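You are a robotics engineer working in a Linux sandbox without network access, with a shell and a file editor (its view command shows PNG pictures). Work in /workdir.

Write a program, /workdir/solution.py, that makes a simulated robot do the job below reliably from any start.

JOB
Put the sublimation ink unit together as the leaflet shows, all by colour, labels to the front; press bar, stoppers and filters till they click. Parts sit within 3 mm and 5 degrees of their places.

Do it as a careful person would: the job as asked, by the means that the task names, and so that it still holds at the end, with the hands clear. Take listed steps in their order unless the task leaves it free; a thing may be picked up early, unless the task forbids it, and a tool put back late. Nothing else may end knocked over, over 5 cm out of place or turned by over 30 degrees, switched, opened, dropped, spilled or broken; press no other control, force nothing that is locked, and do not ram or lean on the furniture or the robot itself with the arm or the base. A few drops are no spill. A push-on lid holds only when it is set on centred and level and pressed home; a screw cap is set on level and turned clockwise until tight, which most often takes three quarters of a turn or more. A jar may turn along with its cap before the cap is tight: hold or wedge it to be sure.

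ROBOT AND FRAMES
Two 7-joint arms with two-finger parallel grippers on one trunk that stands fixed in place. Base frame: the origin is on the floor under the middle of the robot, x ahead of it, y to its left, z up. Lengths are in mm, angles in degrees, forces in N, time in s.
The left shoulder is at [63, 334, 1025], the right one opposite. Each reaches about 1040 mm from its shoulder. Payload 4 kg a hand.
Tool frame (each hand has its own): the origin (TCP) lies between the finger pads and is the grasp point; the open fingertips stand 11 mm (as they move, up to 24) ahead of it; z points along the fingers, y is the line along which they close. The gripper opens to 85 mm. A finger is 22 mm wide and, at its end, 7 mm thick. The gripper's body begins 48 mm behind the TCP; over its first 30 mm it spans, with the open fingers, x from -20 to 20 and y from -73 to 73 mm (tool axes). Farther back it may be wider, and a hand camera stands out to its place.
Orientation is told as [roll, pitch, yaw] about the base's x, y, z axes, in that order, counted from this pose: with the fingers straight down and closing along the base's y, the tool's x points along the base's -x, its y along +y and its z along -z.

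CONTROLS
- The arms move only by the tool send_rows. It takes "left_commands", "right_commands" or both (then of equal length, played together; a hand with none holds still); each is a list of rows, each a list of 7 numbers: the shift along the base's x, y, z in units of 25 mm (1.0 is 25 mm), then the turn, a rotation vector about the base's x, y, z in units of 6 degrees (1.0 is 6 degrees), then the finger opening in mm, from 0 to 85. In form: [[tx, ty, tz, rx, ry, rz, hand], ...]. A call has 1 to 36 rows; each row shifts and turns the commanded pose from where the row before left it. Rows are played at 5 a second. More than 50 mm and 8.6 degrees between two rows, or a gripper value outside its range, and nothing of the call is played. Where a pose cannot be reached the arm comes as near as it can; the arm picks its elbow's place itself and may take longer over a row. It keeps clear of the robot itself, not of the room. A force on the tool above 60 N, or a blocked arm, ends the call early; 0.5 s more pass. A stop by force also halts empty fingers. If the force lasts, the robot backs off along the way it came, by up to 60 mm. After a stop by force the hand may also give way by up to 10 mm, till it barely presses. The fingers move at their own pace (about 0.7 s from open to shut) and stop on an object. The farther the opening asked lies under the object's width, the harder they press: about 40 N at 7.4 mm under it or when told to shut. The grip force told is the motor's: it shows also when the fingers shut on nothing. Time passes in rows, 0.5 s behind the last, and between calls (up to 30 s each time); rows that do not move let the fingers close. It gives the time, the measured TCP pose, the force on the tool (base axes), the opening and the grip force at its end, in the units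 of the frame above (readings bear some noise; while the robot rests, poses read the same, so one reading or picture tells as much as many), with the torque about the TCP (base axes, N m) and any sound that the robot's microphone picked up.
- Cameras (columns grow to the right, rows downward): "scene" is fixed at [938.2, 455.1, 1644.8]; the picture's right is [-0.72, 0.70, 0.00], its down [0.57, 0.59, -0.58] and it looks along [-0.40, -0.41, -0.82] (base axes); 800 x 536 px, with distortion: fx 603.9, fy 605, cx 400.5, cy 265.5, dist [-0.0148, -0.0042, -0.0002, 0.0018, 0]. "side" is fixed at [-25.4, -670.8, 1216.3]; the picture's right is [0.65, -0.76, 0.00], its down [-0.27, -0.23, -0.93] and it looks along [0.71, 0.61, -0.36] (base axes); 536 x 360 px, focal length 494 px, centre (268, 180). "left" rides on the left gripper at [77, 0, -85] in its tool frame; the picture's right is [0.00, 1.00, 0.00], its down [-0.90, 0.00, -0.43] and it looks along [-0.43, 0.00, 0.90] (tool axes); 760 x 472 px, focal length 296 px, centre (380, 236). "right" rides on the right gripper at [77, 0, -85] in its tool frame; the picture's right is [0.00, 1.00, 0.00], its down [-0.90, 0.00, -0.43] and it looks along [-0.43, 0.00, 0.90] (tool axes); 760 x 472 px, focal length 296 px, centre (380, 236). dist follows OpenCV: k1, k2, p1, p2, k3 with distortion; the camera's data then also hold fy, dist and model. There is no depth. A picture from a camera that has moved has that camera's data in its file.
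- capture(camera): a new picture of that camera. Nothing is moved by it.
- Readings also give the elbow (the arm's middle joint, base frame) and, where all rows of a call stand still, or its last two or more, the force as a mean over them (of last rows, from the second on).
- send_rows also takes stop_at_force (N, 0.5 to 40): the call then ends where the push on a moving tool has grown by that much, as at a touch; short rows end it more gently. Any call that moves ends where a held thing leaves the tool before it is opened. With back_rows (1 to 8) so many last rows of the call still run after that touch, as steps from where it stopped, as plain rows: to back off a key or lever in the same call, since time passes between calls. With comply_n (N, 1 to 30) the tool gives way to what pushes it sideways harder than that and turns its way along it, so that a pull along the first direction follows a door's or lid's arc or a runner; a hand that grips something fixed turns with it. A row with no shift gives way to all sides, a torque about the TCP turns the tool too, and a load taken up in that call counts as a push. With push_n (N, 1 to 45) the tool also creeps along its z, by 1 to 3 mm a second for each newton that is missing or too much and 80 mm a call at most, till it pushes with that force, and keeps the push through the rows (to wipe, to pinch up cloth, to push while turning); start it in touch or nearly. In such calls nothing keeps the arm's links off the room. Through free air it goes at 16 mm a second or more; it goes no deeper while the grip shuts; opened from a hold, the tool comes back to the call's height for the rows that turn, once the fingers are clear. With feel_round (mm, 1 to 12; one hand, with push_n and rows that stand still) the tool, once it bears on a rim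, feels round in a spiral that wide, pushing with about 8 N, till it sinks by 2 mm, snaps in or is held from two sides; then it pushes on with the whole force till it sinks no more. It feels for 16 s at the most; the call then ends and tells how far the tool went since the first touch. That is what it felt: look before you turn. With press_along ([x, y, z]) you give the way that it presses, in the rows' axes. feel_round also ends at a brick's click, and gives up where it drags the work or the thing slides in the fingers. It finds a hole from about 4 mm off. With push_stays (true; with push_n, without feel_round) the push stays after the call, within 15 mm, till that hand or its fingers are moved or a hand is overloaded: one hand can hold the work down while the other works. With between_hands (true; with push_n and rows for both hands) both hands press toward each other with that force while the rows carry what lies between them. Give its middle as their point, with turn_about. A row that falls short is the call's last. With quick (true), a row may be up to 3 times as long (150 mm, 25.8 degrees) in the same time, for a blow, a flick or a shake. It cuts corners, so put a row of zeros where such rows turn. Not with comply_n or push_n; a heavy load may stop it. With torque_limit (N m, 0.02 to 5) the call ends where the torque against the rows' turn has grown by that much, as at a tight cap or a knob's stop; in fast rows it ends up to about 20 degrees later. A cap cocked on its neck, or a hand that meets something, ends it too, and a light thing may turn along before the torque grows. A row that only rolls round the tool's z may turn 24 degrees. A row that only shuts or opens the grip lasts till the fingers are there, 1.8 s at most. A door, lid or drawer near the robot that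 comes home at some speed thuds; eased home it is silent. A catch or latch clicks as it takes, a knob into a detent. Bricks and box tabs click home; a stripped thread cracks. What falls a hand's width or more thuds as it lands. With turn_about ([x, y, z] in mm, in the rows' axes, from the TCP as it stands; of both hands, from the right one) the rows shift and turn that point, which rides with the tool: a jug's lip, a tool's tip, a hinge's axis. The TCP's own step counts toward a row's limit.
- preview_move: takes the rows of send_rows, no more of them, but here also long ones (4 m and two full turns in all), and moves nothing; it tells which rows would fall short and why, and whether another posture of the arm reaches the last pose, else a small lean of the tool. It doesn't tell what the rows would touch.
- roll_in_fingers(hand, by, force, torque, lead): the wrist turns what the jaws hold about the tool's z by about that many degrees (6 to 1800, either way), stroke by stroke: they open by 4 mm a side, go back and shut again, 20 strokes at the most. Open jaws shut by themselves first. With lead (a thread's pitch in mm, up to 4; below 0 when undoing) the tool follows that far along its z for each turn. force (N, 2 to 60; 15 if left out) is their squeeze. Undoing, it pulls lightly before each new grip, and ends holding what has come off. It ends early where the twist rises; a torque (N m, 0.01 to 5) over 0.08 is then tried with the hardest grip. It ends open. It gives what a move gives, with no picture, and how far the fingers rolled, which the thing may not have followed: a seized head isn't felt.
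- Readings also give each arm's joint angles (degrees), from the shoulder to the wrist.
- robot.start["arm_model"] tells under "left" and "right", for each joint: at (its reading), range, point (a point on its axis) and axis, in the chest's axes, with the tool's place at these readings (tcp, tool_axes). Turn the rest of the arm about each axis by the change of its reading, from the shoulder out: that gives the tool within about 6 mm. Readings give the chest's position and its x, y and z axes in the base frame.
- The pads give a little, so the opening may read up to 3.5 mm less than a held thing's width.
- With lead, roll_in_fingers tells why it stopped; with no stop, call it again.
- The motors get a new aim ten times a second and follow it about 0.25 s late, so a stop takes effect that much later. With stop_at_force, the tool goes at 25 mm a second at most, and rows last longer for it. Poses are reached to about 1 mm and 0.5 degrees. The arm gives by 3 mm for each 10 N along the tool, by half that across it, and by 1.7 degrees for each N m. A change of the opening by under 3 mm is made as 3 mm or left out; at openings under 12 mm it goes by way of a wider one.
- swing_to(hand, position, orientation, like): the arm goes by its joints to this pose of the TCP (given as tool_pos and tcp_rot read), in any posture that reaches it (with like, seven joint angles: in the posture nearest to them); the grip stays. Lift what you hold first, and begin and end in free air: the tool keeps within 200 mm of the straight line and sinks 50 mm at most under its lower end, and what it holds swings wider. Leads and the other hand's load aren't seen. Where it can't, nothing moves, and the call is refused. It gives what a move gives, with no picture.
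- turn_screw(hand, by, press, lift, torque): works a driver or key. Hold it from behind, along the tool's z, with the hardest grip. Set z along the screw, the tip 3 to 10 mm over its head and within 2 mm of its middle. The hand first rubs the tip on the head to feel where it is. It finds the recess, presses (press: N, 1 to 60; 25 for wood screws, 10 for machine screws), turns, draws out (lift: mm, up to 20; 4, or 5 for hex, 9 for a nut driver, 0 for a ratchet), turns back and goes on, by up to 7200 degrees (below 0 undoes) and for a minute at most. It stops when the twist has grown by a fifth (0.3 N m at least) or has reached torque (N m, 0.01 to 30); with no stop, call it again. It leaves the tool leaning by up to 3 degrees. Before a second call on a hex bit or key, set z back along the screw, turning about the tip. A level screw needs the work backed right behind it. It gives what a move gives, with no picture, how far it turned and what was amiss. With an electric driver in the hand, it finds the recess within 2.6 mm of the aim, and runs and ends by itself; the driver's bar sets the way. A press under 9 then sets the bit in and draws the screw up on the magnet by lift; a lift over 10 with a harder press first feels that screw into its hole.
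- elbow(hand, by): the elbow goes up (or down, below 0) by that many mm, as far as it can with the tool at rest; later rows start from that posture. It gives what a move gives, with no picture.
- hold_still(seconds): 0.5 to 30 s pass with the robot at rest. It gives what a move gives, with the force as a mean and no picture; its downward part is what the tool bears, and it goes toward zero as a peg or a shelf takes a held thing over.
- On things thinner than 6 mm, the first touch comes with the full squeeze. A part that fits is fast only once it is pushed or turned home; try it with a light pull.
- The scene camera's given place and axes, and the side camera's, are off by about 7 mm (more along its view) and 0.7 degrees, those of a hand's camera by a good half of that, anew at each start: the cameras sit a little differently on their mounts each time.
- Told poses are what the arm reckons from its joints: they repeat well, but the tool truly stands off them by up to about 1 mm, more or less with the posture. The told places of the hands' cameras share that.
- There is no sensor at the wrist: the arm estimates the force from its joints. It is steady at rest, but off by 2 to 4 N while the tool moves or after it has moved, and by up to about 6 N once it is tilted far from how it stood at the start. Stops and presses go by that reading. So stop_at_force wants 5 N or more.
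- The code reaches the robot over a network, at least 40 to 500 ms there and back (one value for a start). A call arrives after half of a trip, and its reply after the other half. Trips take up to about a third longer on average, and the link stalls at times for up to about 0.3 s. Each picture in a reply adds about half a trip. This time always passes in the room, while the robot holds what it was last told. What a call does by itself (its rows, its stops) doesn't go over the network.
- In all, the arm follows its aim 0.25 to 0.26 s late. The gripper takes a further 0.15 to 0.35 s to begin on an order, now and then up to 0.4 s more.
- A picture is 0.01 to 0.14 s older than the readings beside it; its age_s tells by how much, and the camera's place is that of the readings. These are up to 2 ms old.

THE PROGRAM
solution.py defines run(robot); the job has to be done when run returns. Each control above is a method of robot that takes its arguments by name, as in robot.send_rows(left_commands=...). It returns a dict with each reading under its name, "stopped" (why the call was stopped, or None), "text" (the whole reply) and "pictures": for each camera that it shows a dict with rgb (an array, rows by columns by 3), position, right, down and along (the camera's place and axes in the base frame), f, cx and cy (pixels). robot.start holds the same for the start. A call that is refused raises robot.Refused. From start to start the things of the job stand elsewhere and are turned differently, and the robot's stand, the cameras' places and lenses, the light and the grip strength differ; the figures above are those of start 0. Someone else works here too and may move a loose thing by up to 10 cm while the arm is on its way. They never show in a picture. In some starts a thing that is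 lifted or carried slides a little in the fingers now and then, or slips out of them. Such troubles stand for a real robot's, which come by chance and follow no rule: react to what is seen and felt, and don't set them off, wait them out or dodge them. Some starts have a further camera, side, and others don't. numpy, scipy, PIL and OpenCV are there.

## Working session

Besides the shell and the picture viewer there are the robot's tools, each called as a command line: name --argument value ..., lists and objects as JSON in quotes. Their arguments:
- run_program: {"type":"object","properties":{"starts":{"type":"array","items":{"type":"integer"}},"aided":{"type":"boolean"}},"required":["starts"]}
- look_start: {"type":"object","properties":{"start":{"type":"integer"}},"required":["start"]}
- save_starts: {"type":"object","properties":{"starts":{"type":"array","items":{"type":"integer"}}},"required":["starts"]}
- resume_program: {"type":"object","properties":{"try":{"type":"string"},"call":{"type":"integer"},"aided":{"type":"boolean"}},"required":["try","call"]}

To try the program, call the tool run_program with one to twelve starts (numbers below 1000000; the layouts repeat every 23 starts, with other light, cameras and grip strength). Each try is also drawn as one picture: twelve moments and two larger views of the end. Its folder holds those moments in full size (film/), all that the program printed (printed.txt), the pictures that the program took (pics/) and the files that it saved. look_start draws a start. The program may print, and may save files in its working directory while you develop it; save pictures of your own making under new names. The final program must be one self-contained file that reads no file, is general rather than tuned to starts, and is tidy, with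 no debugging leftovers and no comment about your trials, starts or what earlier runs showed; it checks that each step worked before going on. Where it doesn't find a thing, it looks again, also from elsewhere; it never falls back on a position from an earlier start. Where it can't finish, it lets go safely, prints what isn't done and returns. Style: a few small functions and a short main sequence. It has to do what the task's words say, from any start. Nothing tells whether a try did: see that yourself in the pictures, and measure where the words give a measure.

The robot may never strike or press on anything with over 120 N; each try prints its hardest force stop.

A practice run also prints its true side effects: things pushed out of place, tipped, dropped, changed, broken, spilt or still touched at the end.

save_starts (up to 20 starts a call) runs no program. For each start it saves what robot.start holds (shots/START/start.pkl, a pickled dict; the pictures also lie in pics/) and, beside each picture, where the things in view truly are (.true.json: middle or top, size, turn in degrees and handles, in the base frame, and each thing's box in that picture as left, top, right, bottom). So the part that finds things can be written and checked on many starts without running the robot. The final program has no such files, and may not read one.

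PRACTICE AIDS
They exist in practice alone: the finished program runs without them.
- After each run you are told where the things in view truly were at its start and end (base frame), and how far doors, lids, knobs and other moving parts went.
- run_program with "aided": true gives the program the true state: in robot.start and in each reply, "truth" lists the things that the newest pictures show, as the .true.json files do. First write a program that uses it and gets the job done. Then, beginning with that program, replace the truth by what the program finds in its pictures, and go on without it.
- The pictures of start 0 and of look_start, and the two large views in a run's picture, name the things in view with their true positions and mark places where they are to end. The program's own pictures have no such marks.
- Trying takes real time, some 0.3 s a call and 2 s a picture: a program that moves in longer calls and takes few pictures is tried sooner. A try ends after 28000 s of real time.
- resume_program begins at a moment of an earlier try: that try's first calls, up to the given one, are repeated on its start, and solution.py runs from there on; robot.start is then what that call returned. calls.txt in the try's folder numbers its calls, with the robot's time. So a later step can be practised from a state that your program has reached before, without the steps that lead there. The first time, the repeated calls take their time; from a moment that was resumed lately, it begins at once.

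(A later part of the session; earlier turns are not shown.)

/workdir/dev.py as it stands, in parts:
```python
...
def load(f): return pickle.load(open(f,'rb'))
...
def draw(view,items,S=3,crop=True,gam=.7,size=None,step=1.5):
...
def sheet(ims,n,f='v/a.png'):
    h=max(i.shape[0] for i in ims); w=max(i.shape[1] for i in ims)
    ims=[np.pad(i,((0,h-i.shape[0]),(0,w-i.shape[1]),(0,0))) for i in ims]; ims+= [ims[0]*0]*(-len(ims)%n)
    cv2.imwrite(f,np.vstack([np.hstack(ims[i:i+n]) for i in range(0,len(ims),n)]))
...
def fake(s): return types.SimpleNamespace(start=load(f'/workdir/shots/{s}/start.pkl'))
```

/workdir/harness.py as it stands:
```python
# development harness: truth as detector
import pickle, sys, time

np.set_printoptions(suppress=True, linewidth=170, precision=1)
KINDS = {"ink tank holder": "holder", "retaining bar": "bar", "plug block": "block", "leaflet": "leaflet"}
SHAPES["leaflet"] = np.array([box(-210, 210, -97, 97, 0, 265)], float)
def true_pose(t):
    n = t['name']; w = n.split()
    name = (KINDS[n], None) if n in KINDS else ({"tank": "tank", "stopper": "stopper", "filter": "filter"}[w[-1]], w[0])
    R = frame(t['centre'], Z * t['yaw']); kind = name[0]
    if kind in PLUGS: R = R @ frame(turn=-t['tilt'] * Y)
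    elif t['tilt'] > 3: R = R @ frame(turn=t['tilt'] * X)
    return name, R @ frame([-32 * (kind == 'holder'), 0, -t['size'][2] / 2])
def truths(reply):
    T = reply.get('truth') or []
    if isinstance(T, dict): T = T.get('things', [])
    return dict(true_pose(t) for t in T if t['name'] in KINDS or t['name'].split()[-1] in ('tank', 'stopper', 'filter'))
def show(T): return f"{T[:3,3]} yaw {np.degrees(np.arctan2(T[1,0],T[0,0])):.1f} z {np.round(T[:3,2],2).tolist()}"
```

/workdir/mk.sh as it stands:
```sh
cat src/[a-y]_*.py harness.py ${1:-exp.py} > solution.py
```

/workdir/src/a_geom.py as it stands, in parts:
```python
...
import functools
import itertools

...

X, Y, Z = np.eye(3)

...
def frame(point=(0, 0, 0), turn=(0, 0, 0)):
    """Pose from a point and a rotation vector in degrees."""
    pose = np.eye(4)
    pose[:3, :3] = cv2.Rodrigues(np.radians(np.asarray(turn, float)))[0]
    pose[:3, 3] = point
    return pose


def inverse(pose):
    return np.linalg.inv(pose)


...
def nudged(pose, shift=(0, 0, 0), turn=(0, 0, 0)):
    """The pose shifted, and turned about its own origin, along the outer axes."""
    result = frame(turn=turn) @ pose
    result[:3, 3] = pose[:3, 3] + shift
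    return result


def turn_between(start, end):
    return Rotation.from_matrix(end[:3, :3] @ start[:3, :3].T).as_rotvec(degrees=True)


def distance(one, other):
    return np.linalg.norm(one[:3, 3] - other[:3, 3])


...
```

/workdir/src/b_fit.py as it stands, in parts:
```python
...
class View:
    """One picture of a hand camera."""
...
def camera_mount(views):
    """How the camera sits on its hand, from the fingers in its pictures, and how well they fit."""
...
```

```bash
cd /workdir; cat $(ls -d runs/* | tail -1)/printed.txt
```

```text
left 1 dq [  19  -23   40   13   -8    7 -158] t 8.9 miss q [-1.8 -0.  -1.6  0.  -0.2 -0.1  0.4] miss p [-0.5 -0.2 -0.2] [ 0.1 -0.1 -0.2] dev 9 sink 0 None
     still [-0.3 -0.3 -0.3]
left 2 dq [   8   42    1  -30 -170 -161  -10] t 10.1 miss q [-0.6 -0.1 -1.3  0.2  1.   0.1 -0.8] miss p [ 0.2 -0.4  0.1] [ 0.2 -0.2 -0.1] dev 421 sink 0 None
     still [ 0.2 -0.3  0.5]
left 2 dq [  1   0   1   0 179 147 181] t 11.7 miss q [-1.4  0.  -2.4  0.   1.4  0.1 -1.1] miss p [0.2 0.4 0.4] [-0.1 -0.1  0.1] dev 370 sink 0 None
['clock: 32.7']
     still [ 0.   0.2 -0.1]
left 2 dq [  -4   -5    2   42   49 -105  -62] t 6.3 miss q [-0.7  0.  -1.1  0.1 -0.3  0.4  0.4] miss p [-0.7 -0.4 -0.2] [-0.1  0.1  0.1] dev 133 sink 14 None
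     still [-0.6 -0.4 -0.2]
left 2 dq [   1    0    1    0 -180   63 -180] t 11.0 miss q [-1.3  0.  -1.8  0.  -0.3 -0.7  0.9] miss p [-0.6 -0.2 -0.3] [ 0.1 -0.  -0.1] dev 166 sink 100 None
['clock: 52.0']
     still [-0.6 -0.1 -0.1]
left 1 dq [ 24  22   2 -75 120  61 -43] t 6.9 miss q [ 0.5  0.2  2.  -0.6 -1.7  0.4  0.9] miss p [0.3 0.2 0.4] [-0.1  0.2 -0.2] dev 171 sink 10 None
     still [0.3 0.2 0.2]
left 1 dq [-1  2 -2 -6  2  4  5] t 1.3 miss q [ 0.3  0.2  1.4 -0.4 -1.2  0.3  0.4] miss p [ 0.3 -0.1 -0.2] [-0.1  0.1  0.1] dev 0 sink 0 None
     still [ 0.2 -0.1 -0.2]
left 1 dq [-23 -61  -1  69   1  -8 109] t 6.5 miss q [ 0.4 -0.1  0.4  0.  -0.1 -0.1 -0.1] miss p [ 0.1 -0.2 -0.1] [-0.1 -0.2  0.1] dev 76 sink 0 None
     still [ 0.1 -0.2 -0.2]
right 1 dq [ 30   0  42   5 -21 -13  -9] t 73.5 miss q [-1.4  0.1 -2.4 -0.1  1.5 -0.  -1.2] miss p [-0.2 -0.1 -0.5] [-0.1  0.  -0. ] dev 12 sink 0 None
     still [-0.1 -0.2 -0.2]
right 2 dq [  29   25    3   20  -57 -144 -114] t 8.2 miss q [ 0.  -0.1  0.1  0.1  0.  -0.1 -0.1] miss p [-0.4  0.   0.1] [ 0.  0. -0.] dev 190 sink 55 None
     still [-0.2  0.   0.1]
right 2 dq [   0    0    0    0  180  154 -180] t 12.2 miss q [-0.6 -0.  -0.8  0.2  0.5  0.4  0.1] miss p [-0.1  0.  -0.1] [ 0.  -0.   0.1] dev 386 sink 296 None
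     still [ 0.  -0.1  0.1]
right 1 dq [ -27  -25    1  -20 -125  -10  216] t 11.8 miss q [-1.3  0.1 -2.6 -0.1  1.8 -0.1 -1.8] miss p [-0.2  0.6  0.1] [-0.1 -0.2 -0.3] dev 194 sink 38 None
     still [-0.1  0.6  0. ]
right 2 dq [  -8    9    3   21 -115  -25   30] t 6.7 miss q [ 0.2 -0.   0.4 -0.   0.3  0.2 -0.5] miss p [-0.4 -0.1 -0.4] [ 0.1  0.2 -0. ] dev 133 sink 18 None
     still [-0.3 -0.1 -0.3]
```

```bash
cd /workdir; df -h . | tail -1; cat > src/e_hand.py <<'E'
# ---------------------------------------------------------------- one arm

FINGERS_DOWN = np.diag([-1., 1, -1])


class Trouble(Exception):
    """A step did not go as planned."""


def turns(axis, angles):
    return Rotation.from_rotvec(np.outer(angles, axis), degrees=True)


class Hand:
    def __init__(self, robot, side):
        self.robot, self.side, self.outward = robot, side, 1 if side == "left" else -1
        model = robot.start["arm_model"][side]
        self.points = np.array(model["point"]) + robot.start["chest position"]
        self.axes, self.zero, self.limits = (np.array(model[key]) for key in ("axis", "at", "range"))
        self.read(robot.start)
        self.first, self.aim, self.opening, self.mount = self.pose, self.pose, 85.0, np.zeros(6)
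        self.lens = inverse(self.pose) @ View(robot.start["pictures"][side], self.pose, 85, self.mount).told
        tools, (base, shoulder, _, elbow, _, wrist, _) = self.links(np.vstack([np.zeros(7), np.eye(7)]))
        self.upright, self.signs = tools[0], np.sign([turn_between(tools[0], tool).sum() for tool in tools[1:]])
        self.shoulder, self.offset = np.r_[base[0, :2], shoulder[0, 2]], wrist[0, 1] - base[0, 1]
        self.upper, self.fore, self.hand = np.diff([shoulder[0, 2], elbow[0, 2], wrist[0, 2], tools[0, 2, 3]])

    def links(self, track):
        """For each row of joint angles: the tool's pose and the places of the seven joints."""
        link, places = np.tile(np.eye(4), (len(track), 1, 1)), []
        for point, axis, angles in zip(self.points, self.axes, (track - self.zero).T):
            places.append(link[:, :3, :3] @ point + link[:, :3, 3])
            link[:, :3, :3] = link[:, :3, :3] @ turns(axis, angles).as_matrix()
            link[:, :3, 3] = places[-1] - link[:, :3, :3] @ point
        return link @ self.first, places

    def postures(self, poses):
        """For each tool pose: the two sets of joint angles with the elbow up, and their strain."""
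        x, y, z = (poses[:, :3, 3] - self.hand * poses[:, :3, 2] - self.shoulder).T
        out = np.sqrt(np.maximum(x * x + y * y - self.offset ** 2, 1))
        span = np.hypot(out, z)
        bend = np.arccos(np.clip((span ** 2 - self.upper ** 2 - self.fore ** 2) / (2 * self.upper * self.fore), -1, 1))
        lean = np.arctan2(out, z) - np.arctan2(self.fore * np.sin(bend), self.upper + self.fore * np.cos(bend))
        heading, lean, bend = np.degrees([np.arctan2(y, x) - np.arctan2(self.offset, out), lean, bend])
        rest = (turns(Z, heading) * turns(Y, lean + bend)).inv().as_matrix() @ poses[:, :3, :3] @ self.upright[:3, :3].T
        spin, nod, roll = Rotation.from_matrix(rest).as_euler("ZYZ", degrees=True).T
        joints = np.array([[heading, lean, 0 * lean, bend, spin + flip, -nod if flip else nod, roll + flip] for flip in (0, 180)])
        joints = (joints.transpose(2, 0, 1) * self.signs + 180) % 360 - 180
        margins = np.minimum(joints - self.limits[:, 0], self.limits[:, 1] - joints) - [5, 3, 5, 14, 5, 4, 5]
        return joints, np.where(margins.min(2) > 0, (np.maximum(20 - margins, 0) ** 2).sum(2) / 250, np.inf)

    def strain(self, poses):
        """A cost for each pose: nil in comfortable reach, infinite out of reach."""
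        return self.postures(poses)[1].min(1)

    def read(self, reply):
        self.pose = frame(reply[self.side + "_tool_pos"])
        self.pose[:3, :3] = Rotation.from_euler("xyz", reply[self.side + "_tcp_rot"], degrees=True).as_matrix() @ FINGERS_DOWN
        self.gap, self.joints = reply[self.side + "_finger_gap"], np.array(reply[self.side + "_joint angles"])
        self.force, self.reply = np.array(reply[self.side + "_contact_force"]), reply

    def look(self):
        return View(self.robot.capture(camera=self.side)["pictures"][self.side], self.pose, self.gap, self.mount)

    def play(self, poses, **options):
        """Command these poses, one a row. Returns why it stopped, if it did."""
        rows = [[*(end - start)[:3, 3] / 25, *turn_between(start, end) / 6, self.opening]
                for start, end in itertools.pairwise([self.aim, *poses])]
        self.read(self.robot.send_rows(**{self.side + "_commands": np.array(rows).tolist()}, **options))
        self.aim = self.pose if self.reply["stopped"] else poses[-1]
        return self.reply["stopped"]

    def move(self, pose, step=25, **options):
        shift, turn = (pose - self.aim)[:3, 3], turn_between(self.aim, pose)
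        count = int(max(np.linalg.norm(shift) / step, np.linalg.norm(turn) / 7)) + 1
        return self.play([nudged(self.aim, shift * share, turn * share) for share in np.arange(1, count + 1) / count], **options)

    def grip(self, opening):
        self.opening = float(np.clip(opening, 0, 85))
        self.play([self.aim] * 2)

    def swing(self, joints):
        pose = self.links(joints[None])[0][0]
        angles = Rotation.from_matrix(pose[:3, :3] @ FINGERS_DOWN).as_euler("xyz", degrees=True)
        self.read(self.robot.swing_to(hand=self.side, position=pose[:3, 3].tolist(), orientation=angles.tolist(),
                                      like=joints.tolist()))
        self.aim = self.pose if self.reply["stopped"] else pose
        return self.reply["stopped"]

    def facing(self, eye, tilt=0.0):
        """The tool pose that sets the camera at eye, looking down, tilted by that much toward the robot."""
        camera = frame(eye, Y * tilt)
        camera[:3, :3] = camera[:3, :3] @ np.c_[Y, X, -Z]
        return camera @ inverse(self.lens)


E
sed -i 's/^import itertools$/import itertools\nimport warnings/; s/^X, Y, Z = np.eye(3)/warnings.filterwarnings("ignore", "Gimbal lock")\nX, Y, Z = np.eye(3)/' src/a_geom.py
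cat > exp3.py <<'E'
def run(robot):
    T=truths(robot.start); oy=round((T['block',None][1,3]+5)/50)*50 if ('block',None) in T else -100
    out=[]; allt=dict(T)
    for side,stops in (('left',[(540,300,1190,0),(720,300,1190,15),(720,100,1190,15),(540,100,1190,0),(560,150+oy,1000,0),(740,170+oy,1000,10),(740,340+oy,1000,10),(560,340+oy,1000,0)]),
                       ('right',[(540,-280,1190,0),(720,-280,1190,15),(720,-80,1190,15),(540,-80,1190,0),(560,-30+oy,1000,0),(720,10+oy,1000,10)])):
        h=Hand(robot,side)
        for i,(x,y,z,t) in enumerate(stops):
            pose=h.facing([x,y,z],t); h.opening=[85.,40.][i%2]
            if i==0:
                q,c=h.postures(pose[None]); h.swing(q[0][c[0].argmin()])
            else: h.move(pose,45)
            if h.reply['stopped'] or distance(h.pose,pose)>2: print(i,h.reply['stopped'],distance(h.pose,pose))
            rep=robot.capture(camera=side); allt.update(truths(rep))
            out.append(dict(pic=rep['pictures'][side],tool=h.pose,gap=h.gap,side=side,truth=rep.get('truth')))
        if side=='left': h.move(h.facing([400,300,1190]),45)
    pickle.dump(out,open('survey.pkl','wb'))
E
sh mk.sh exp3.py; python - <<'E'
from dev import *
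for side in('left','right'):
    h=Hand(fake(1),side); print(h.signs,h.shoulder,h.offset,h.upper,h.fore,h.hand)
    P=np.array([h.facing([x,y*h.outward,z],t) for x,y,z,t in [(540,300,1190,0),(720,300,1190,15),(720,80,1190,15),(740,0,1000,10),(400,300,1190,0)]])
    q,c=h.postures(P); T,_=h.links(q[:,0]); print(q[:,0],c, abs(T-P).max((1,2)), P[:,:3,3],P[0,:3,:3])
E
```

```text
/dev/vda        252G  1.8G   80G   3% /
[-1.  1.  1.  1.  1.  1.  1.] [  60.1  330.1 1024.9] -1.230511705021513 420.74991272417174 314.3922621168156 309.80014725085016
[[  2.6  56.1   0.   15.2  -1.5 134.2 176.5]
 [  1.9  71.6   0.    0.   -2.3 148.8 176.4]
 [ 16.1  72.3   0.    0.  -18.5 145.7 152.1]
 [ 20.6  83.    0.    0.  -15.4 129.7 152.9]
 [  3.3  27.6   0.   69.2  -1.5 108.7 176.5]] [[inf inf]
 [inf inf]
 [inf inf]
 [inf inf]
 [inf inf]] [  0.3 167.5 192.1 191.    0.3] [[ 573.   300.3 1081.1]
 [ 723.7  300.3 1076.3]
 [ 723.7   80.3 1076.3]
 [ 753.6    0.3  887.1]
 [ 433.   300.3 1081.1]] [[-0.9 -0.  -0.4]
 [-0.   1.   0. ]
 [ 0.4  0.  -0.9]]
[ 1.  1. -1.  1. -1.  1. -1.] [  60.1 -329.9 1024.9] 1.1181368325206904 420.7902176880086 314.35313049432216 309.5998994045019
[[  2.7  55.9   0.   15.8  -1.6 133.8 176.6]
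 [  2.   71.7   0.    0.   -2.5 148.8 176.4]
 [ 16.1  72.3   0.    0.  -18.6 145.6 152.1]
 [ 20.7  83.1   0.    0.  -15.5 129.6 153. ]
 [  3.4  27.6   0.   69.3  -1.6 108.5 176.5]] [[inf inf]
 [inf inf]
 [inf inf]
 [inf inf]
 [inf inf]] [  0.4 167.1 192.  191.1   0.4] [[ 573.  -298.8 1080.5]
 [ 723.5 -298.8 1075.7]
 [ 723.5  -78.8 1075.7]
 [ 753.5    1.2  886.4]
 [ 433.  -298.8 1080.5]] [[-0.9 -0.  -0.4]
 [-0.   1.   0. ]
 [ 0.4  0.  -0.9]]
```

```bash
cd /workdir; python - <<'E'
s=open('src/e_hand.py').read()
s=s.replace("np.c_[Y, X, -Z]","np.c_[-Y, -X, -Z]")
s=s.replace("self.shoulder, self.offset = np.r_[base[0, :2], shoulder[0, 2]], wrist[0, 1] - base[0, 1]","self.shoulder = np.r_[base[0, :2], shoulder[0, 2]]")
s=s.replace("out = np.sqrt(np.maximum(x * x + y * y - self.offset ** 2, 1))","out = np.hypot(x, y)")
s=s.replace("np.arctan2(y, x) - np.arctan2(self.offset, out)","np.arctan2(y, x)")
open('src/e_hand.py','w').write(s)
from dev import *
for side in('left','right'):
    h=Hand(fake(1),side)
    P=np.array([h.facing([x,y*h.outward,z],t) for x,y,z,t in [(540,300,1190,0),(720,300,1190,15),(720,80,1190,15),(740,0,1000,10),(400,300,1190,0)]])
    q,c=h.postures(P); T,_=h.links(q[:,0]); print(q[:,0],c.min(1), abs(T-P).max((1,2)), P[:,:3,3],P[0,:3,:3])
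E
sh mk.sh exp3.py
```

```text
[[  5.5   1.7   0.  103.9   3.1  49.   -7.1]
 [  3.2  33.3   0.   52.9   0.6  83.4  -3.3]
 [ 24.7  43.9   0.   33.2   4.3  93.3 -24.2]
 [ 31.2  52.7   0.   52.6   9.   61.7 -34.6]
 [  9.8 -18.2   0.  119.9   5.2  53.3 -12.1]] [0.  0.  0.  0.  0.3] [1.1 1.1 1.  0.9 1.1] [[ 507.   299.7 1081.1]
 [ 660.   299.7 1093.4]
 [ 660.    79.7 1093.4]
 [ 688.6   -0.3  898.5]
 [ 367.   299.7 1081.1]] [[ 0.9  0.   0.4]
 [ 0.  -1.  -0. ]
 [ 0.4  0.  -0.9]]
[[  5.2   1.7   0.  104.    3.   48.9  -6.6]
 [  3.   33.2   0.   53.    0.6  83.3  -2.9]
 [ 24.6  43.7   0.   33.7   4.4  93.  -23.9]
 [ 31.   52.6   0.   52.9   9.   61.5 -34.4]
 [  9.4 -18.2   0.  120.1   5.   53.1 -11.4]] [0.  0.  0.  0.  0.3] [1.4 1.4 1.3 1.2 1.4] [[ 507.  -301.2 1080.5]
 [ 659.8 -301.2 1092.8]
 [ 659.8  -81.2 1092.8]
 [ 688.5   -1.2  897.9]
 [ 367.  -301.2 1080.5]] [[ 0.9  0.   0.4]
 [ 0.  -1.  -0. ]
 [ 0.4  0.  -0.9]]
```

run_program --starts '[23,24,25,26,27,28]' --aided true

```text
start 23: the program ran to its end; ended at 51 s after 29 calls; force stops 0; side effects: none; picture: runs/013_start23/film.png
truly, at the start (base frame, mm): ink tank holder middle [696.0, 151.0, 808.0], turned -88.0 degrees; cyan ink tank middle [592.0, 320.0, 804.0], turned -112.0 degrees; magenta ink tank middle [787.0, 259.0, 804.0], turned 152.0 degrees; yellow ink tank middle [679.0, 344.0, 804.0], turned -78.0 degrees; black ink tank middle [621.0, 433.0, 804.0], turned 3.0 degrees; retaining bar middle [530.0, 231.0, 766.0], turned 89.0 degrees; cyan fill stopper middle [516.0, -41.0, 767.0], turned -27.0 degrees; magenta fill stopper middle [707.0, -65.0, 767.0], turned -127.0 degrees; yellow fill stopper middle [621.0, 145.0, 767.0], turned -179.0 degrees; black fill stopper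 middle [729.0, -25.0, 767.0], turned 136.0 degrees; cyan air filter middle [658.0, -50.0, 768.0], turned 55.0 degrees; magenta air filter middle [566.0, 171.0, 768.0], turned -153.0 degrees; yellow air filter middle [605.0, 105.0, 768.0], turned 8.0 degrees; black air filter middle [506.0, 93.0, 768.0], turned 27.0 degrees; plug block middle [580.0, -5.0, 766.0], turned -90.0 degrees; leaflet middle [693.0, -335.0, 893.0], turned -104.0 degrees
truly, at the end (base frame, mm): ink tank holder middle [696.0, 151.0, 808.0], turned -88.0 degrees; cyan ink tank middle [592.0, 320.0, 804.0], turned -112.0 degrees; magenta ink tank middle [787.0, 259.0, 804.0], turned 152.0 degrees; yellow ink tank middle [679.0, 344.0, 804.0], turned -78.0 degrees; black ink tank middle [621.0, 433.0, 804.0], turned 3.0 degrees; retaining bar middle [530.0, 231.0, 766.0], turned 89.0 degrees; cyan fill stopper middle [516.0, -41.0, 767.0], turned -27.0 degrees; magenta fill stopper middle [707.0, -65.0, 767.0], turned -127.0 degrees; yellow fill stopper middle [621.0, 145.0, 767.0], turned -179.0 degrees; black fill stopper middle [729.0, -25.0, 767.0], turned 136.0 degrees; cyan air filter middle [658.0, -50.0, 768.0], turned 55.0 degrees; magenta air filter middle [566.0, 171.0, 768.0], turned -153.0 degrees; yellow air filter middle [605.0, 105.0, 768.0], turned 8.0 degrees; black air filter middle [506.0, 93.0, 768.0], turned 27.0 degrees; plug block middle [580.0, -5.0, 766.0], turned -90.0 degrees; lint roller middle [822.0, -40.0, 786.0], turned -86.0 degrees
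truly, parts that move: sticky roll turns from 0 (shut) to 360 (open) degrees: 0 at the start, 0 to 0 on the way, 0 at the end

start 24: the program ran to its end; ended at 42 s after 29 calls; force stops 0; side effects: none; picture: runs/013_start24/film.png
truly, at the start (base frame, mm): ink tank holder middle [691.0, 38.0, 808.0], turned -90.0 degrees; cyan ink tank middle [585.0, 225.0, 804.0], turned -86.0 degrees; magenta ink tank middle [738.0, 364.0, 804.0], turned -138.0 degrees; yellow ink tank middle [742.0, 257.0, 804.0], turned -81.0 degrees; black ink tank middle [595.0, 327.0, 804.0], turned 96.0 degrees; retaining bar middle [575.0, 108.0, 779.0], turned -62.0 degrees; cyan fill stopper middle [715.0, -152.0, 767.0], turned -28.0 degrees; magenta fill stopper middle [579.0, -20.0, 775.0], turned -89.0 degrees; yellow fill stopper middle [532.0, -167.0, 767.0], turned 11.0 degrees; black fill stopper middle [673.0, -150.0, 767.0], turned 40.0 degrees; cyan air filter middle [519.0, -68.0, 768.0], turned 50.0 degrees; magenta air filter middle [752.0, -84.0, 768.0], turned 117.0 degrees; yellow air filter middle [521.0, -17.0, 768.0], turned -72.0 degrees; black air filter middle [623.0, -103.0, 780.0], turned -89.0 degrees; plug block middle [601.0, -83.0, 766.0], turned -89.0 degrees; leaflet middle [693.0, -435.0, 893.0], turned -104.0 degrees
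truly, at the end (base frame, mm): ink tank holder middle [691.0, 38.0, 808.0], turned -90.0 degrees; cyan ink tank middle [585.0, 225.0, 804.0], turned -86.0 degrees; magenta ink tank middle [738.0, 364.0, 804.0], turned -138.0 degrees; yellow ink tank middle [742.0, 257.0, 804.0], turned -81.0 degrees; black ink tank middle [595.0, 327.0, 804.0], turned 96.0 degrees; retaining bar middle [575.0, 108.0, 779.0], turned -62.0 degrees; cyan fill stopper middle [715.0, -152.0, 767.0], turned -28.0 degrees; magenta fill stopper middle [579.0, -20.0, 775.0], turned -89.0 degrees; yellow fill stopper middle [532.0, -167.0, 767.0], turned 11.0 degrees; black fill stopper middle [673.0, -150.0, 767.0], turned 40.0 degrees; cyan air filter middle [519.0, -68.0, 768.0], turned 50.0 degrees; magenta air filter middle [752.0, -84.0, 768.0], turned 117.0 degrees; yellow air filter middle [521.0, -17.0, 768.0], turned -72.0 degrees; black air filter middle [623.0, -103.0, 780.0], turned -89.0 degrees; plug block middle [601.0, -83.0, 766.0], turned -89.0 degrees; lint roller middle [822.0, -140.0, 786.0], turned -86.0 degrees
truly, parts that move: sticky roll turns from 0 (shut) to 360 (open) degrees: 0 at the start, 0 to 0 on the way, 0 at the end

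start 25: the program ran to its end; ended at 46 s after 29 calls; force stops 0; side effects: none; picture: runs/013_start25/film.png
truly, at the start (base frame, mm): ink tank holder middle [691.0, 138.0, 808.0], turned -90.0 degrees; cyan ink tank middle [572.0, 328.0, 804.0], turned -81.0 degrees; magenta ink tank middle [718.0, 397.0, 804.0], turned -124.0 degrees; yellow ink tank middle [720.0, 324.0, 804.0], turned 77.0 degrees; black ink tank middle [617.0, 448.0, 804.0], turned -52.0 degrees; retaining bar middle [575.0, 208.0, 779.0], turned -62.0 degrees; cyan fill stopper middle [754.0, -56.0, 767.0], turned -37.0 degrees; magenta fill stopper middle [516.0, 327.0, 767.0], turned 15.0 degrees; yellow fill stopper middle [517.0, -5.0, 767.0], turned -33.0 degrees; black fill stopper middle [761.0, 47.0, 767.0], turned 168.0 degrees; cyan air filter middle [611.0, 27.0, 780.0], turned -92.0 degrees; magenta air filter middle [701.0, -55.0, 768.0], turned -83.0 degrees; yellow air filter middle [517.0, -151.0, 768.0], turned 129.0 degrees; black air filter middle [655.0, -40.0, 768.0], turned -99.0 degrees; plug block middle [589.0, 6.0, 766.0], turned -92.0 degrees; leaflet middle [693.0, -335.0, 893.0], turned -104.0 degrees
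truly, at the end (base frame, mm): ink tank holder middle [691.0, 138.0, 808.0], turned -90.0 degrees; cyan ink tank middle [572.0, 328.0, 804.0], turned -81.0 degrees; magenta ink tank middle [718.0, 397.0, 804.0], turned -124.0 degrees; yellow ink tank middle [720.0, 324.0, 804.0], turned 77.0 degrees; black ink tank middle [617.0, 448.0, 804.0], turned -52.0 degrees; retaining bar middle [575.0, 208.0, 779.0], turned -62.0 degrees; cyan fill stopper middle [754.0, -56.0, 767.0], turned -37.0 degrees; magenta fill stopper middle [516.0, 327.0, 767.0], turned 15.0 degrees; yellow fill stopper middle [517.0, -5.0, 767.0], turned -33.0 degrees; black fill stopper middle [761.0, 47.0, 767.0], turned 168.0 degrees; cyan air filter middle [611.0, 27.0, 780.0], turned -92.0 degrees; magenta air filter middle [701.0, -55.0, 768.0], turned -83.0 degrees; yellow air filter middle [517.0, -151.0, 768.0], turned 129.0 degrees; black air filter middle [655.0, -40.0, 768.0], turned -99.0 degrees; plug block middle [589.0, 6.0, 766.0], turned -92.0 degrees; lint roller middle [822.0, -40.0, 786.0], turned -86.0 degrees
truly, parts that move: sticky roll turns from 0 (shut) to 360 (open) degrees: 0 at the start, 0 to 0 on the way, 0 at the end
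0 None 2.3237065793830327

start 26: the program ran to its end; ended at 39 s after 29 calls; force stops 0; side effects: none; picture: runs/013_start26/film.png
truly, at the start (base frame, mm): ink tank holder middle [783.0, 89.0, 808.0], turned 91.0 degrees; cyan ink tank middle [584.0, 73.0, 804.0], turned 52.0 degrees; magenta ink tank middle [605.0, 437.0, 804.0], turned 119.0 degrees; yellow ink tank middle [698.0, 245.0, 804.0], turned -76.0 degrees; black ink tank middle [806.0, 339.0, 804.0], turned 24.0 degrees; retaining bar middle [568.0, 251.0, 766.0], turned -89.0 degrees; cyan fill stopper middle [724.0, -78.0, 767.0], turned -75.0 degrees; magenta fill stopper middle [645.0, 222.0, 767.0], turned 76.0 degrees; yellow fill stopper middle [691.0, 177.0, 767.0], turned -19.0 degrees; black fill stopper middle [670.0, 130.0, 767.0], turned -91.0 degrees; cyan air filter middle [562.0, -56.0, 768.0], turned 172.0 degrees; magenta air filter middle [704.0, -7.0, 768.0], turned 161.0 degrees; yellow air filter middle [697.0, 80.0, 768.0], turned -111.0 degrees; black air filter middle [627.0, 168.0, 768.0], turned -167.0 degrees; plug block middle [630.0, -55.0, 766.0], turned -90.0 degrees; leaflet middle [743.0, -385.0, 893.0], turned -104.0 degrees
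truly, at the end (base frame, mm): ink tank holder middle [783.0, 89.0, 808.0], turned 91.0 degrees; cyan ink tank middle [584.0, 73.0, 804.0], turned 52.0 degrees; magenta ink tank middle [605.0, 437.0, 804.0], turned 119.0 degrees; yellow ink tank middle [698.0, 245.0, 804.0], turned -76.0 degrees; black ink tank middle [806.0, 339.0, 804.0], turned 24.0 degrees; retaining bar middle [568.0, 251.0, 766.0], turned -89.0 degrees; cyan fill stopper middle [724.0, -78.0, 767.0], turned -75.0 degrees; magenta fill stopper middle [645.0, 222.0, 767.0], turned 76.0 degrees; yellow fill stopper middle [691.0, 177.0, 767.0], turned -19.0 degrees; black fill stopper middle [670.0, 130.0, 767.0], turned -91.0 degrees; cyan air filter middle [562.0, -56.0, 768.0], turned 172.0 degrees; magenta air filter middle [704.0, -7.0, 768.0], turned 161.0 degrees; yellow air filter middle [697.0, 80.0, 768.0], turned -111.0 degrees; black air filter middle [627.0, 168.0, 768.0], turned -167.0 degrees; plug block middle [630.0, -55.0, 766.0], turned -90.0 degrees; lint roller middle [872.0, -90.0, 786.0], turned -86.0 degrees

start 27: the program ran to its end; ended at 41 s after 29 calls; force stops 0; side effects: none; picture: runs/013_start27/film.png
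truly, at the start (base frame, mm): ink tank holder middle [784.0, 37.0, 808.0], turned -93.0 degrees; cyan ink tank middle [603.0, 246.0, 804.0], turned -72.0 degrees; magenta ink tank middle [781.0, 354.0, 804.0], turned -105.0 degrees; yellow ink tank middle [746.0, 231.0, 804.0], turned -21.0 degrees; black ink tank middle [630.0, 322.0, 804.0], turned 6.0 degrees; retaining bar middle [636.0, 103.0, 779.0], turned -68.0 degrees; cyan fill stopper middle [609.0, -126.0, 775.0], turned -90.0 degrees; magenta fill stopper middle [707.0, -68.0, 767.0], turned 32.0 degrees; yellow fill stopper middle [570.0, -109.0, 767.0], turned 12.0 degrees; black fill stopper middle [565.0, -176.0, 767.0], turned 110.0 degrees; cyan air filter middle [570.0, -77.0, 768.0], turned 43.0 degrees; magenta air filter middle [740.0, -163.0, 768.0], turned 138.0 degrees; yellow air filter middle [651.0, -42.0, 780.0], turned -90.0 degrees; black air filter middle [693.0, -161.0, 768.0], turned 107.0 degrees; plug block middle [630.0, -105.0, 766.0], turned -90.0 degrees; leaflet middle [729.0, -432.0, 893.0], turned -105.0 degrees
truly, at the end (base frame, mm): ink tank holder middle [784.0, 37.0, 808.0], turned -93.0 degrees; cyan ink tank middle [603.0, 246.0, 804.0], turned -72.0 degrees; magenta ink tank middle [781.0, 354.0, 804.0], turned -105.0 degrees; yellow ink tank middle [746.0, 231.0, 804.0], turned -21.0 degrees; black ink tank middle [630.0, 322.0, 804.0], turned 6.0 degrees; retaining bar middle [636.0, 103.0, 779.0], turned -68.0 degrees; cyan fill stopper middle [609.0, -126.0, 775.0], turned -90.0 degrees; magenta fill stopper middle [707.0, -68.0, 767.0], turned 32.0 degrees; yellow fill stopper middle [570.0, -109.0, 767.0], turned 12.0 degrees; black fill stopper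 middle [565.0, -176.0, 767.0], turned 110.0 degrees; cyan air filter middle [570.0, -77.0, 768.0], turned 43.0 degrees; magenta air filter middle [740.0, -163.0, 768.0], turned 138.0 degrees; yellow air filter middle [651.0, -42.0, 780.0], turned -90.0 degrees; black air filter middle [693.0, -161.0, 768.0], turned 107.0 degrees; plug block middle [630.0, -105.0, 766.0], turned -90.0 degrees; lint roller middle [872.0, -140.0, 786.0], turned -86.0 degrees
0 None 2.138795043968378

start 28: the program ran to its end; ended at 50 s after 29 calls; force stops 0; side effects: none; picture: runs/013_start28/film.png
truly, at the start (base frame, mm): ink tank holder middle [749.0, 52.0, 808.0], turned -87.0 degrees; cyan ink tank middle [659.0, 226.0, 804.0], turned -95.0 degrees; magenta ink tank middle [716.0, 290.0, 804.0], turned -32.0 degrees; yellow ink tank middle [730.0, 225.0, 804.0], turned -87.0 degrees; black ink tank middle [696.0, 366.0, 804.0], turned 60.0 degrees; retaining bar middle [625.0, 108.0, 779.0], turned -62.0 degrees; cyan fill stopper middle [569.0, -123.0, 767.0], turned 92.0 degrees; magenta fill stopper middle [574.0, -70.0, 767.0], turned -91.0 degrees; yellow fill stopper middle [702.0, -159.0, 767.0], turned 90.0 degrees; black fill stopper middle [751.0, -124.0, 767.0], turned -62.0 degrees; cyan air filter middle [651.0, -84.0, 780.0], turned -90.0 degrees; magenta air filter middle [705.0, -124.0, 768.0], turned -141.0 degrees; yellow air filter middle [562.0, -15.0, 768.0], turned 139.0 degrees; black air filter middle [651.0, -126.0, 780.0], turned -90.0 degrees; plug block middle [630.0, -105.0, 766.0], turned -90.0 degrees
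truly, at the end (base frame, mm): ink tank holder middle [749.0, 52.0, 808.0], turned -87.0 degrees; cyan ink tank middle [659.0, 226.0, 804.0], turned -95.0 degrees; magenta ink tank middle [716.0, 290.0, 804.0], turned -32.0 degrees; yellow ink tank middle [730.0, 225.0, 804.0], turned -87.0 degrees; black ink tank middle [696.0, 366.0, 804.0], turned 60.0 degrees; retaining bar middle [625.0, 108.0, 779.0], turned -62.0 degrees; cyan fill stopper middle [569.0, -123.0, 767.0], turned 92.0 degrees; magenta fill stopper middle [574.0, -70.0, 767.0], turned -91.0 degrees; yellow fill stopper middle [702.0, -159.0, 767.0], turned 90.0 degrees; black fill stopper middle [751.0, -124.0, 767.0], turned -62.0 degrees; cyan air filter middle [651.0, -84.0, 780.0], turned -90.0 degrees; magenta air filter middle [705.0, -124.0, 768.0], turned -141.0 degrees; yellow air filter middle [562.0, -15.0, 768.0], turned 139.0 degrees; black air filter middle [651.0, -126.0, 780.0], turned -90.0 degrees; plug block middle [630.0, -105.0, 766.0], turned -90.0 degrees; lint roller middle [872.0, -140.0, 786.0], turned -86.0 degrees
```

```bash
cd /workdir; ls runs | tail -6
```

```text
013_start23
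013_start24
013_start25
013_start26
013_start27
013_start28
```

```bash
cd /workdir; cat >> dev.py <<'E'
def survey(s):
    D=load(glob.glob(f'/workdir/runs/*_start{s}/survey.pkl')[-1]); V=[]; T={}
    for d in D:
        v=View(d['pic'],d['tool'],d['gap'],np.zeros(6)); v.side=d['side']; V.append(v); T.update(truths(d))
    import os
    f=f'/workdir/v/mount{s}.pkl'
    if not os.path.exists(f): pickle.dump({side:camera_mount([v for v in V if v.side==side][:4]) for side in('left','right')},open(f,'wb'))
    M=load(f)
    for v in V: v.mount,v.share=M[v.side]
    return V,T
E
python - <<'E'
from dev import *
V,T=survey(23); print(V[0].mount,V[0].share,V[-1].mount,V[-1].share)
sheet([V[i].rgb[...,::-1].astype(np.uint8) for i in (0,2,4,10,11,13)],2)
E
```

```text
[ 2.2  3.9  1.4 -0.1 -0.2  0.6] 0.627784829883526 [-0.  -1.3  5.4  0.1 -0.5  0.4] 0.5195436700379475
```

View /workdir/v/a.png

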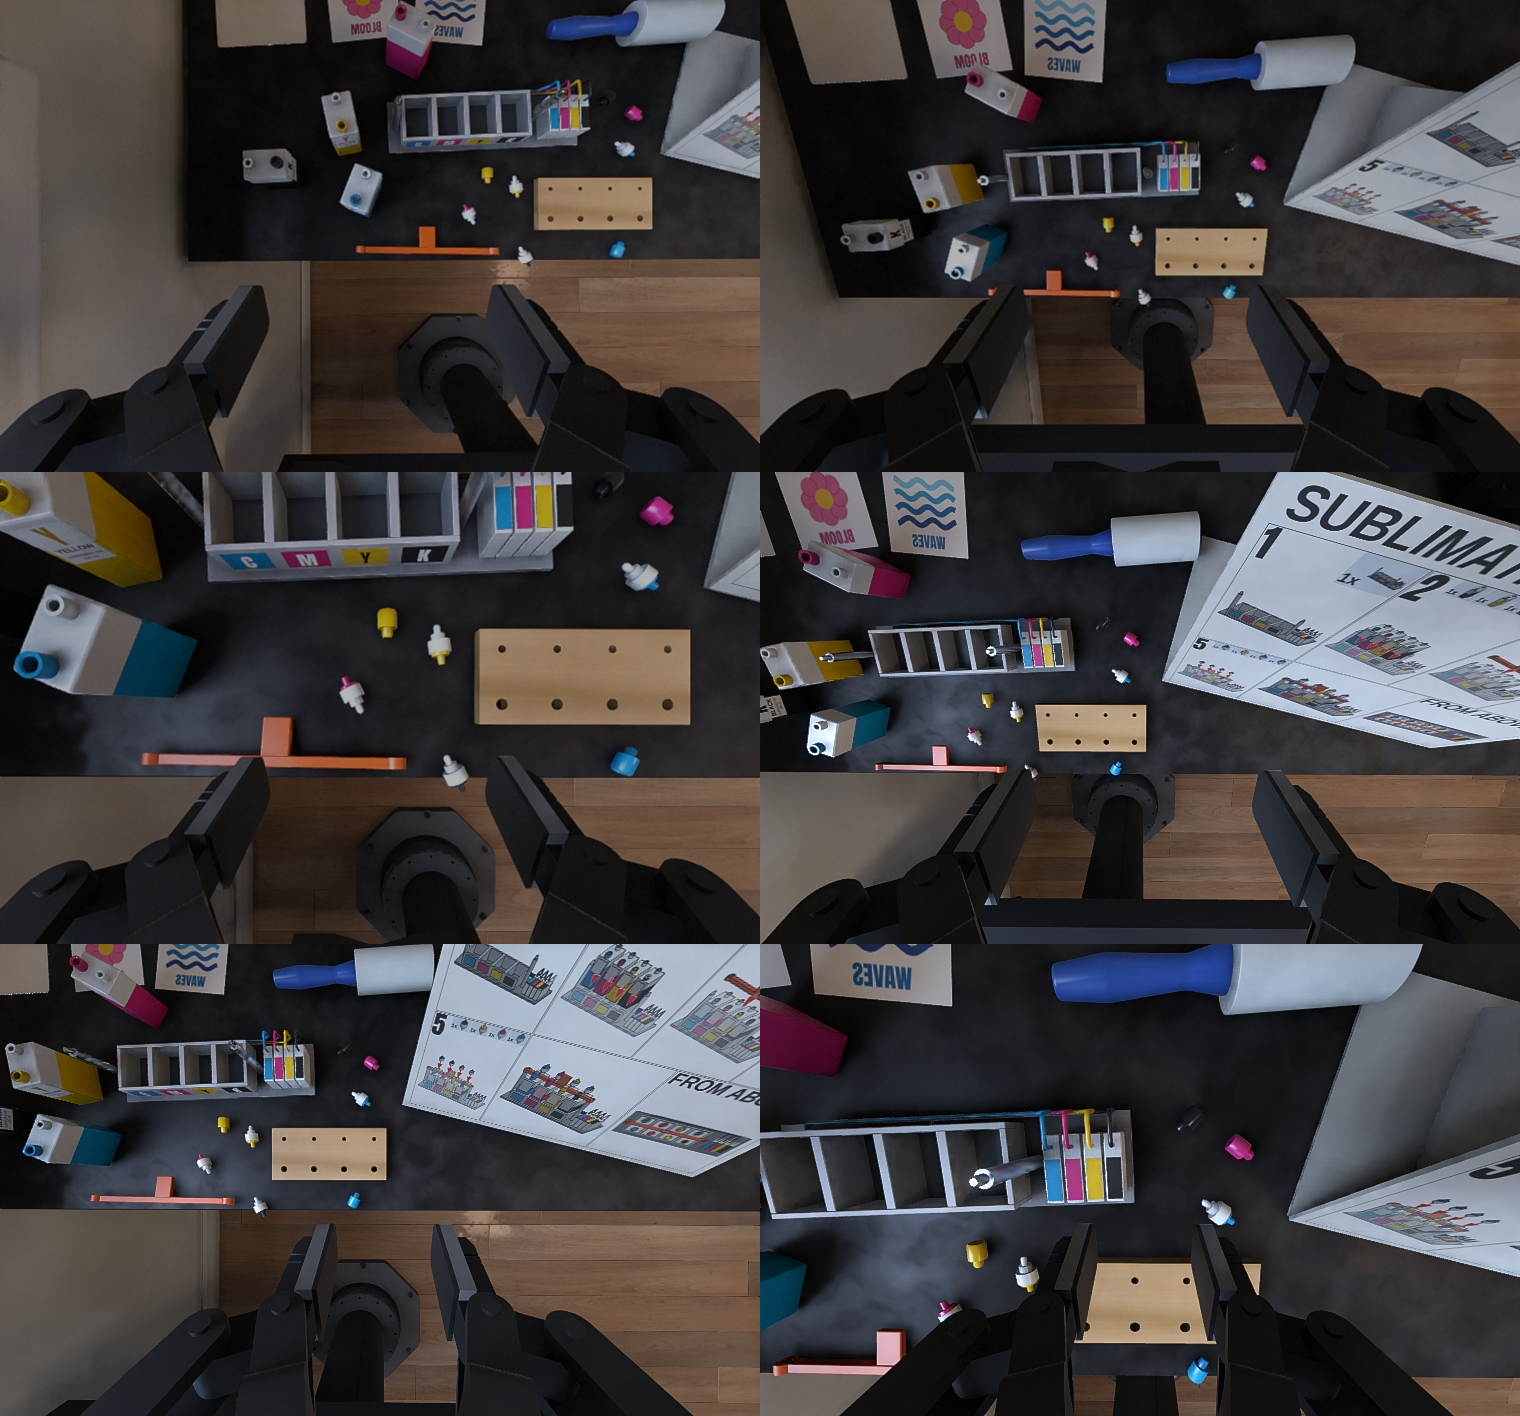

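```bash
cd /workdir; python - <<'E'
from dev import *
ims=[]
for s in range(23,29):
    V,T=survey(s); print(s,V[0].mount,'%.2f'%V[0].share,V[-1].mount,'%.2f'%V[-1].share)
    if s in (23,25,26):
      for i in (1,11):
        v=V[i]; im=draw(v,[],S=3,gam=.5); ims.append(im[3*265:3*400,3*250:3*510])
sheet(ims,2)
E
```

```text
23 [ 2.2  3.9  1.4 -0.1 -0.2  0.6] 0.63 [-0.  -1.3  5.4  0.1 -0.5  0.4] 0.52
24 [ 2.3 -0.4  0.4 -0.2 -0.2  1.1] 0.49 [ 0.9  1.2  1.4 -0.3  0.4 -0.4] 0.82
25 [ 1.1 -0.6 -6.6  0.3 -0.4  0.3] 0.58 [-0.   3.3  2.   0.1 -0.1  0.5] 0.50
26 [ 0.4  2.7 -2.7  0.2  0.1  0.1] 0.82 [ 3.2  0.8 -5.6 -0.1  0.5 -0.5] 0.67
27 [ 4.8  1.3 -1.4  0.6 -0.2  0.1] 0.70 [-2.2  3.1  2.5  0.1  0.2  0. ] 0.62
28 [ 0.1 -1.6 -3.6  0.2 -0.2 -0. ] 0.47 [-1.3  3.2  4.5  0.1  0.1 -0.5] 0.74
```

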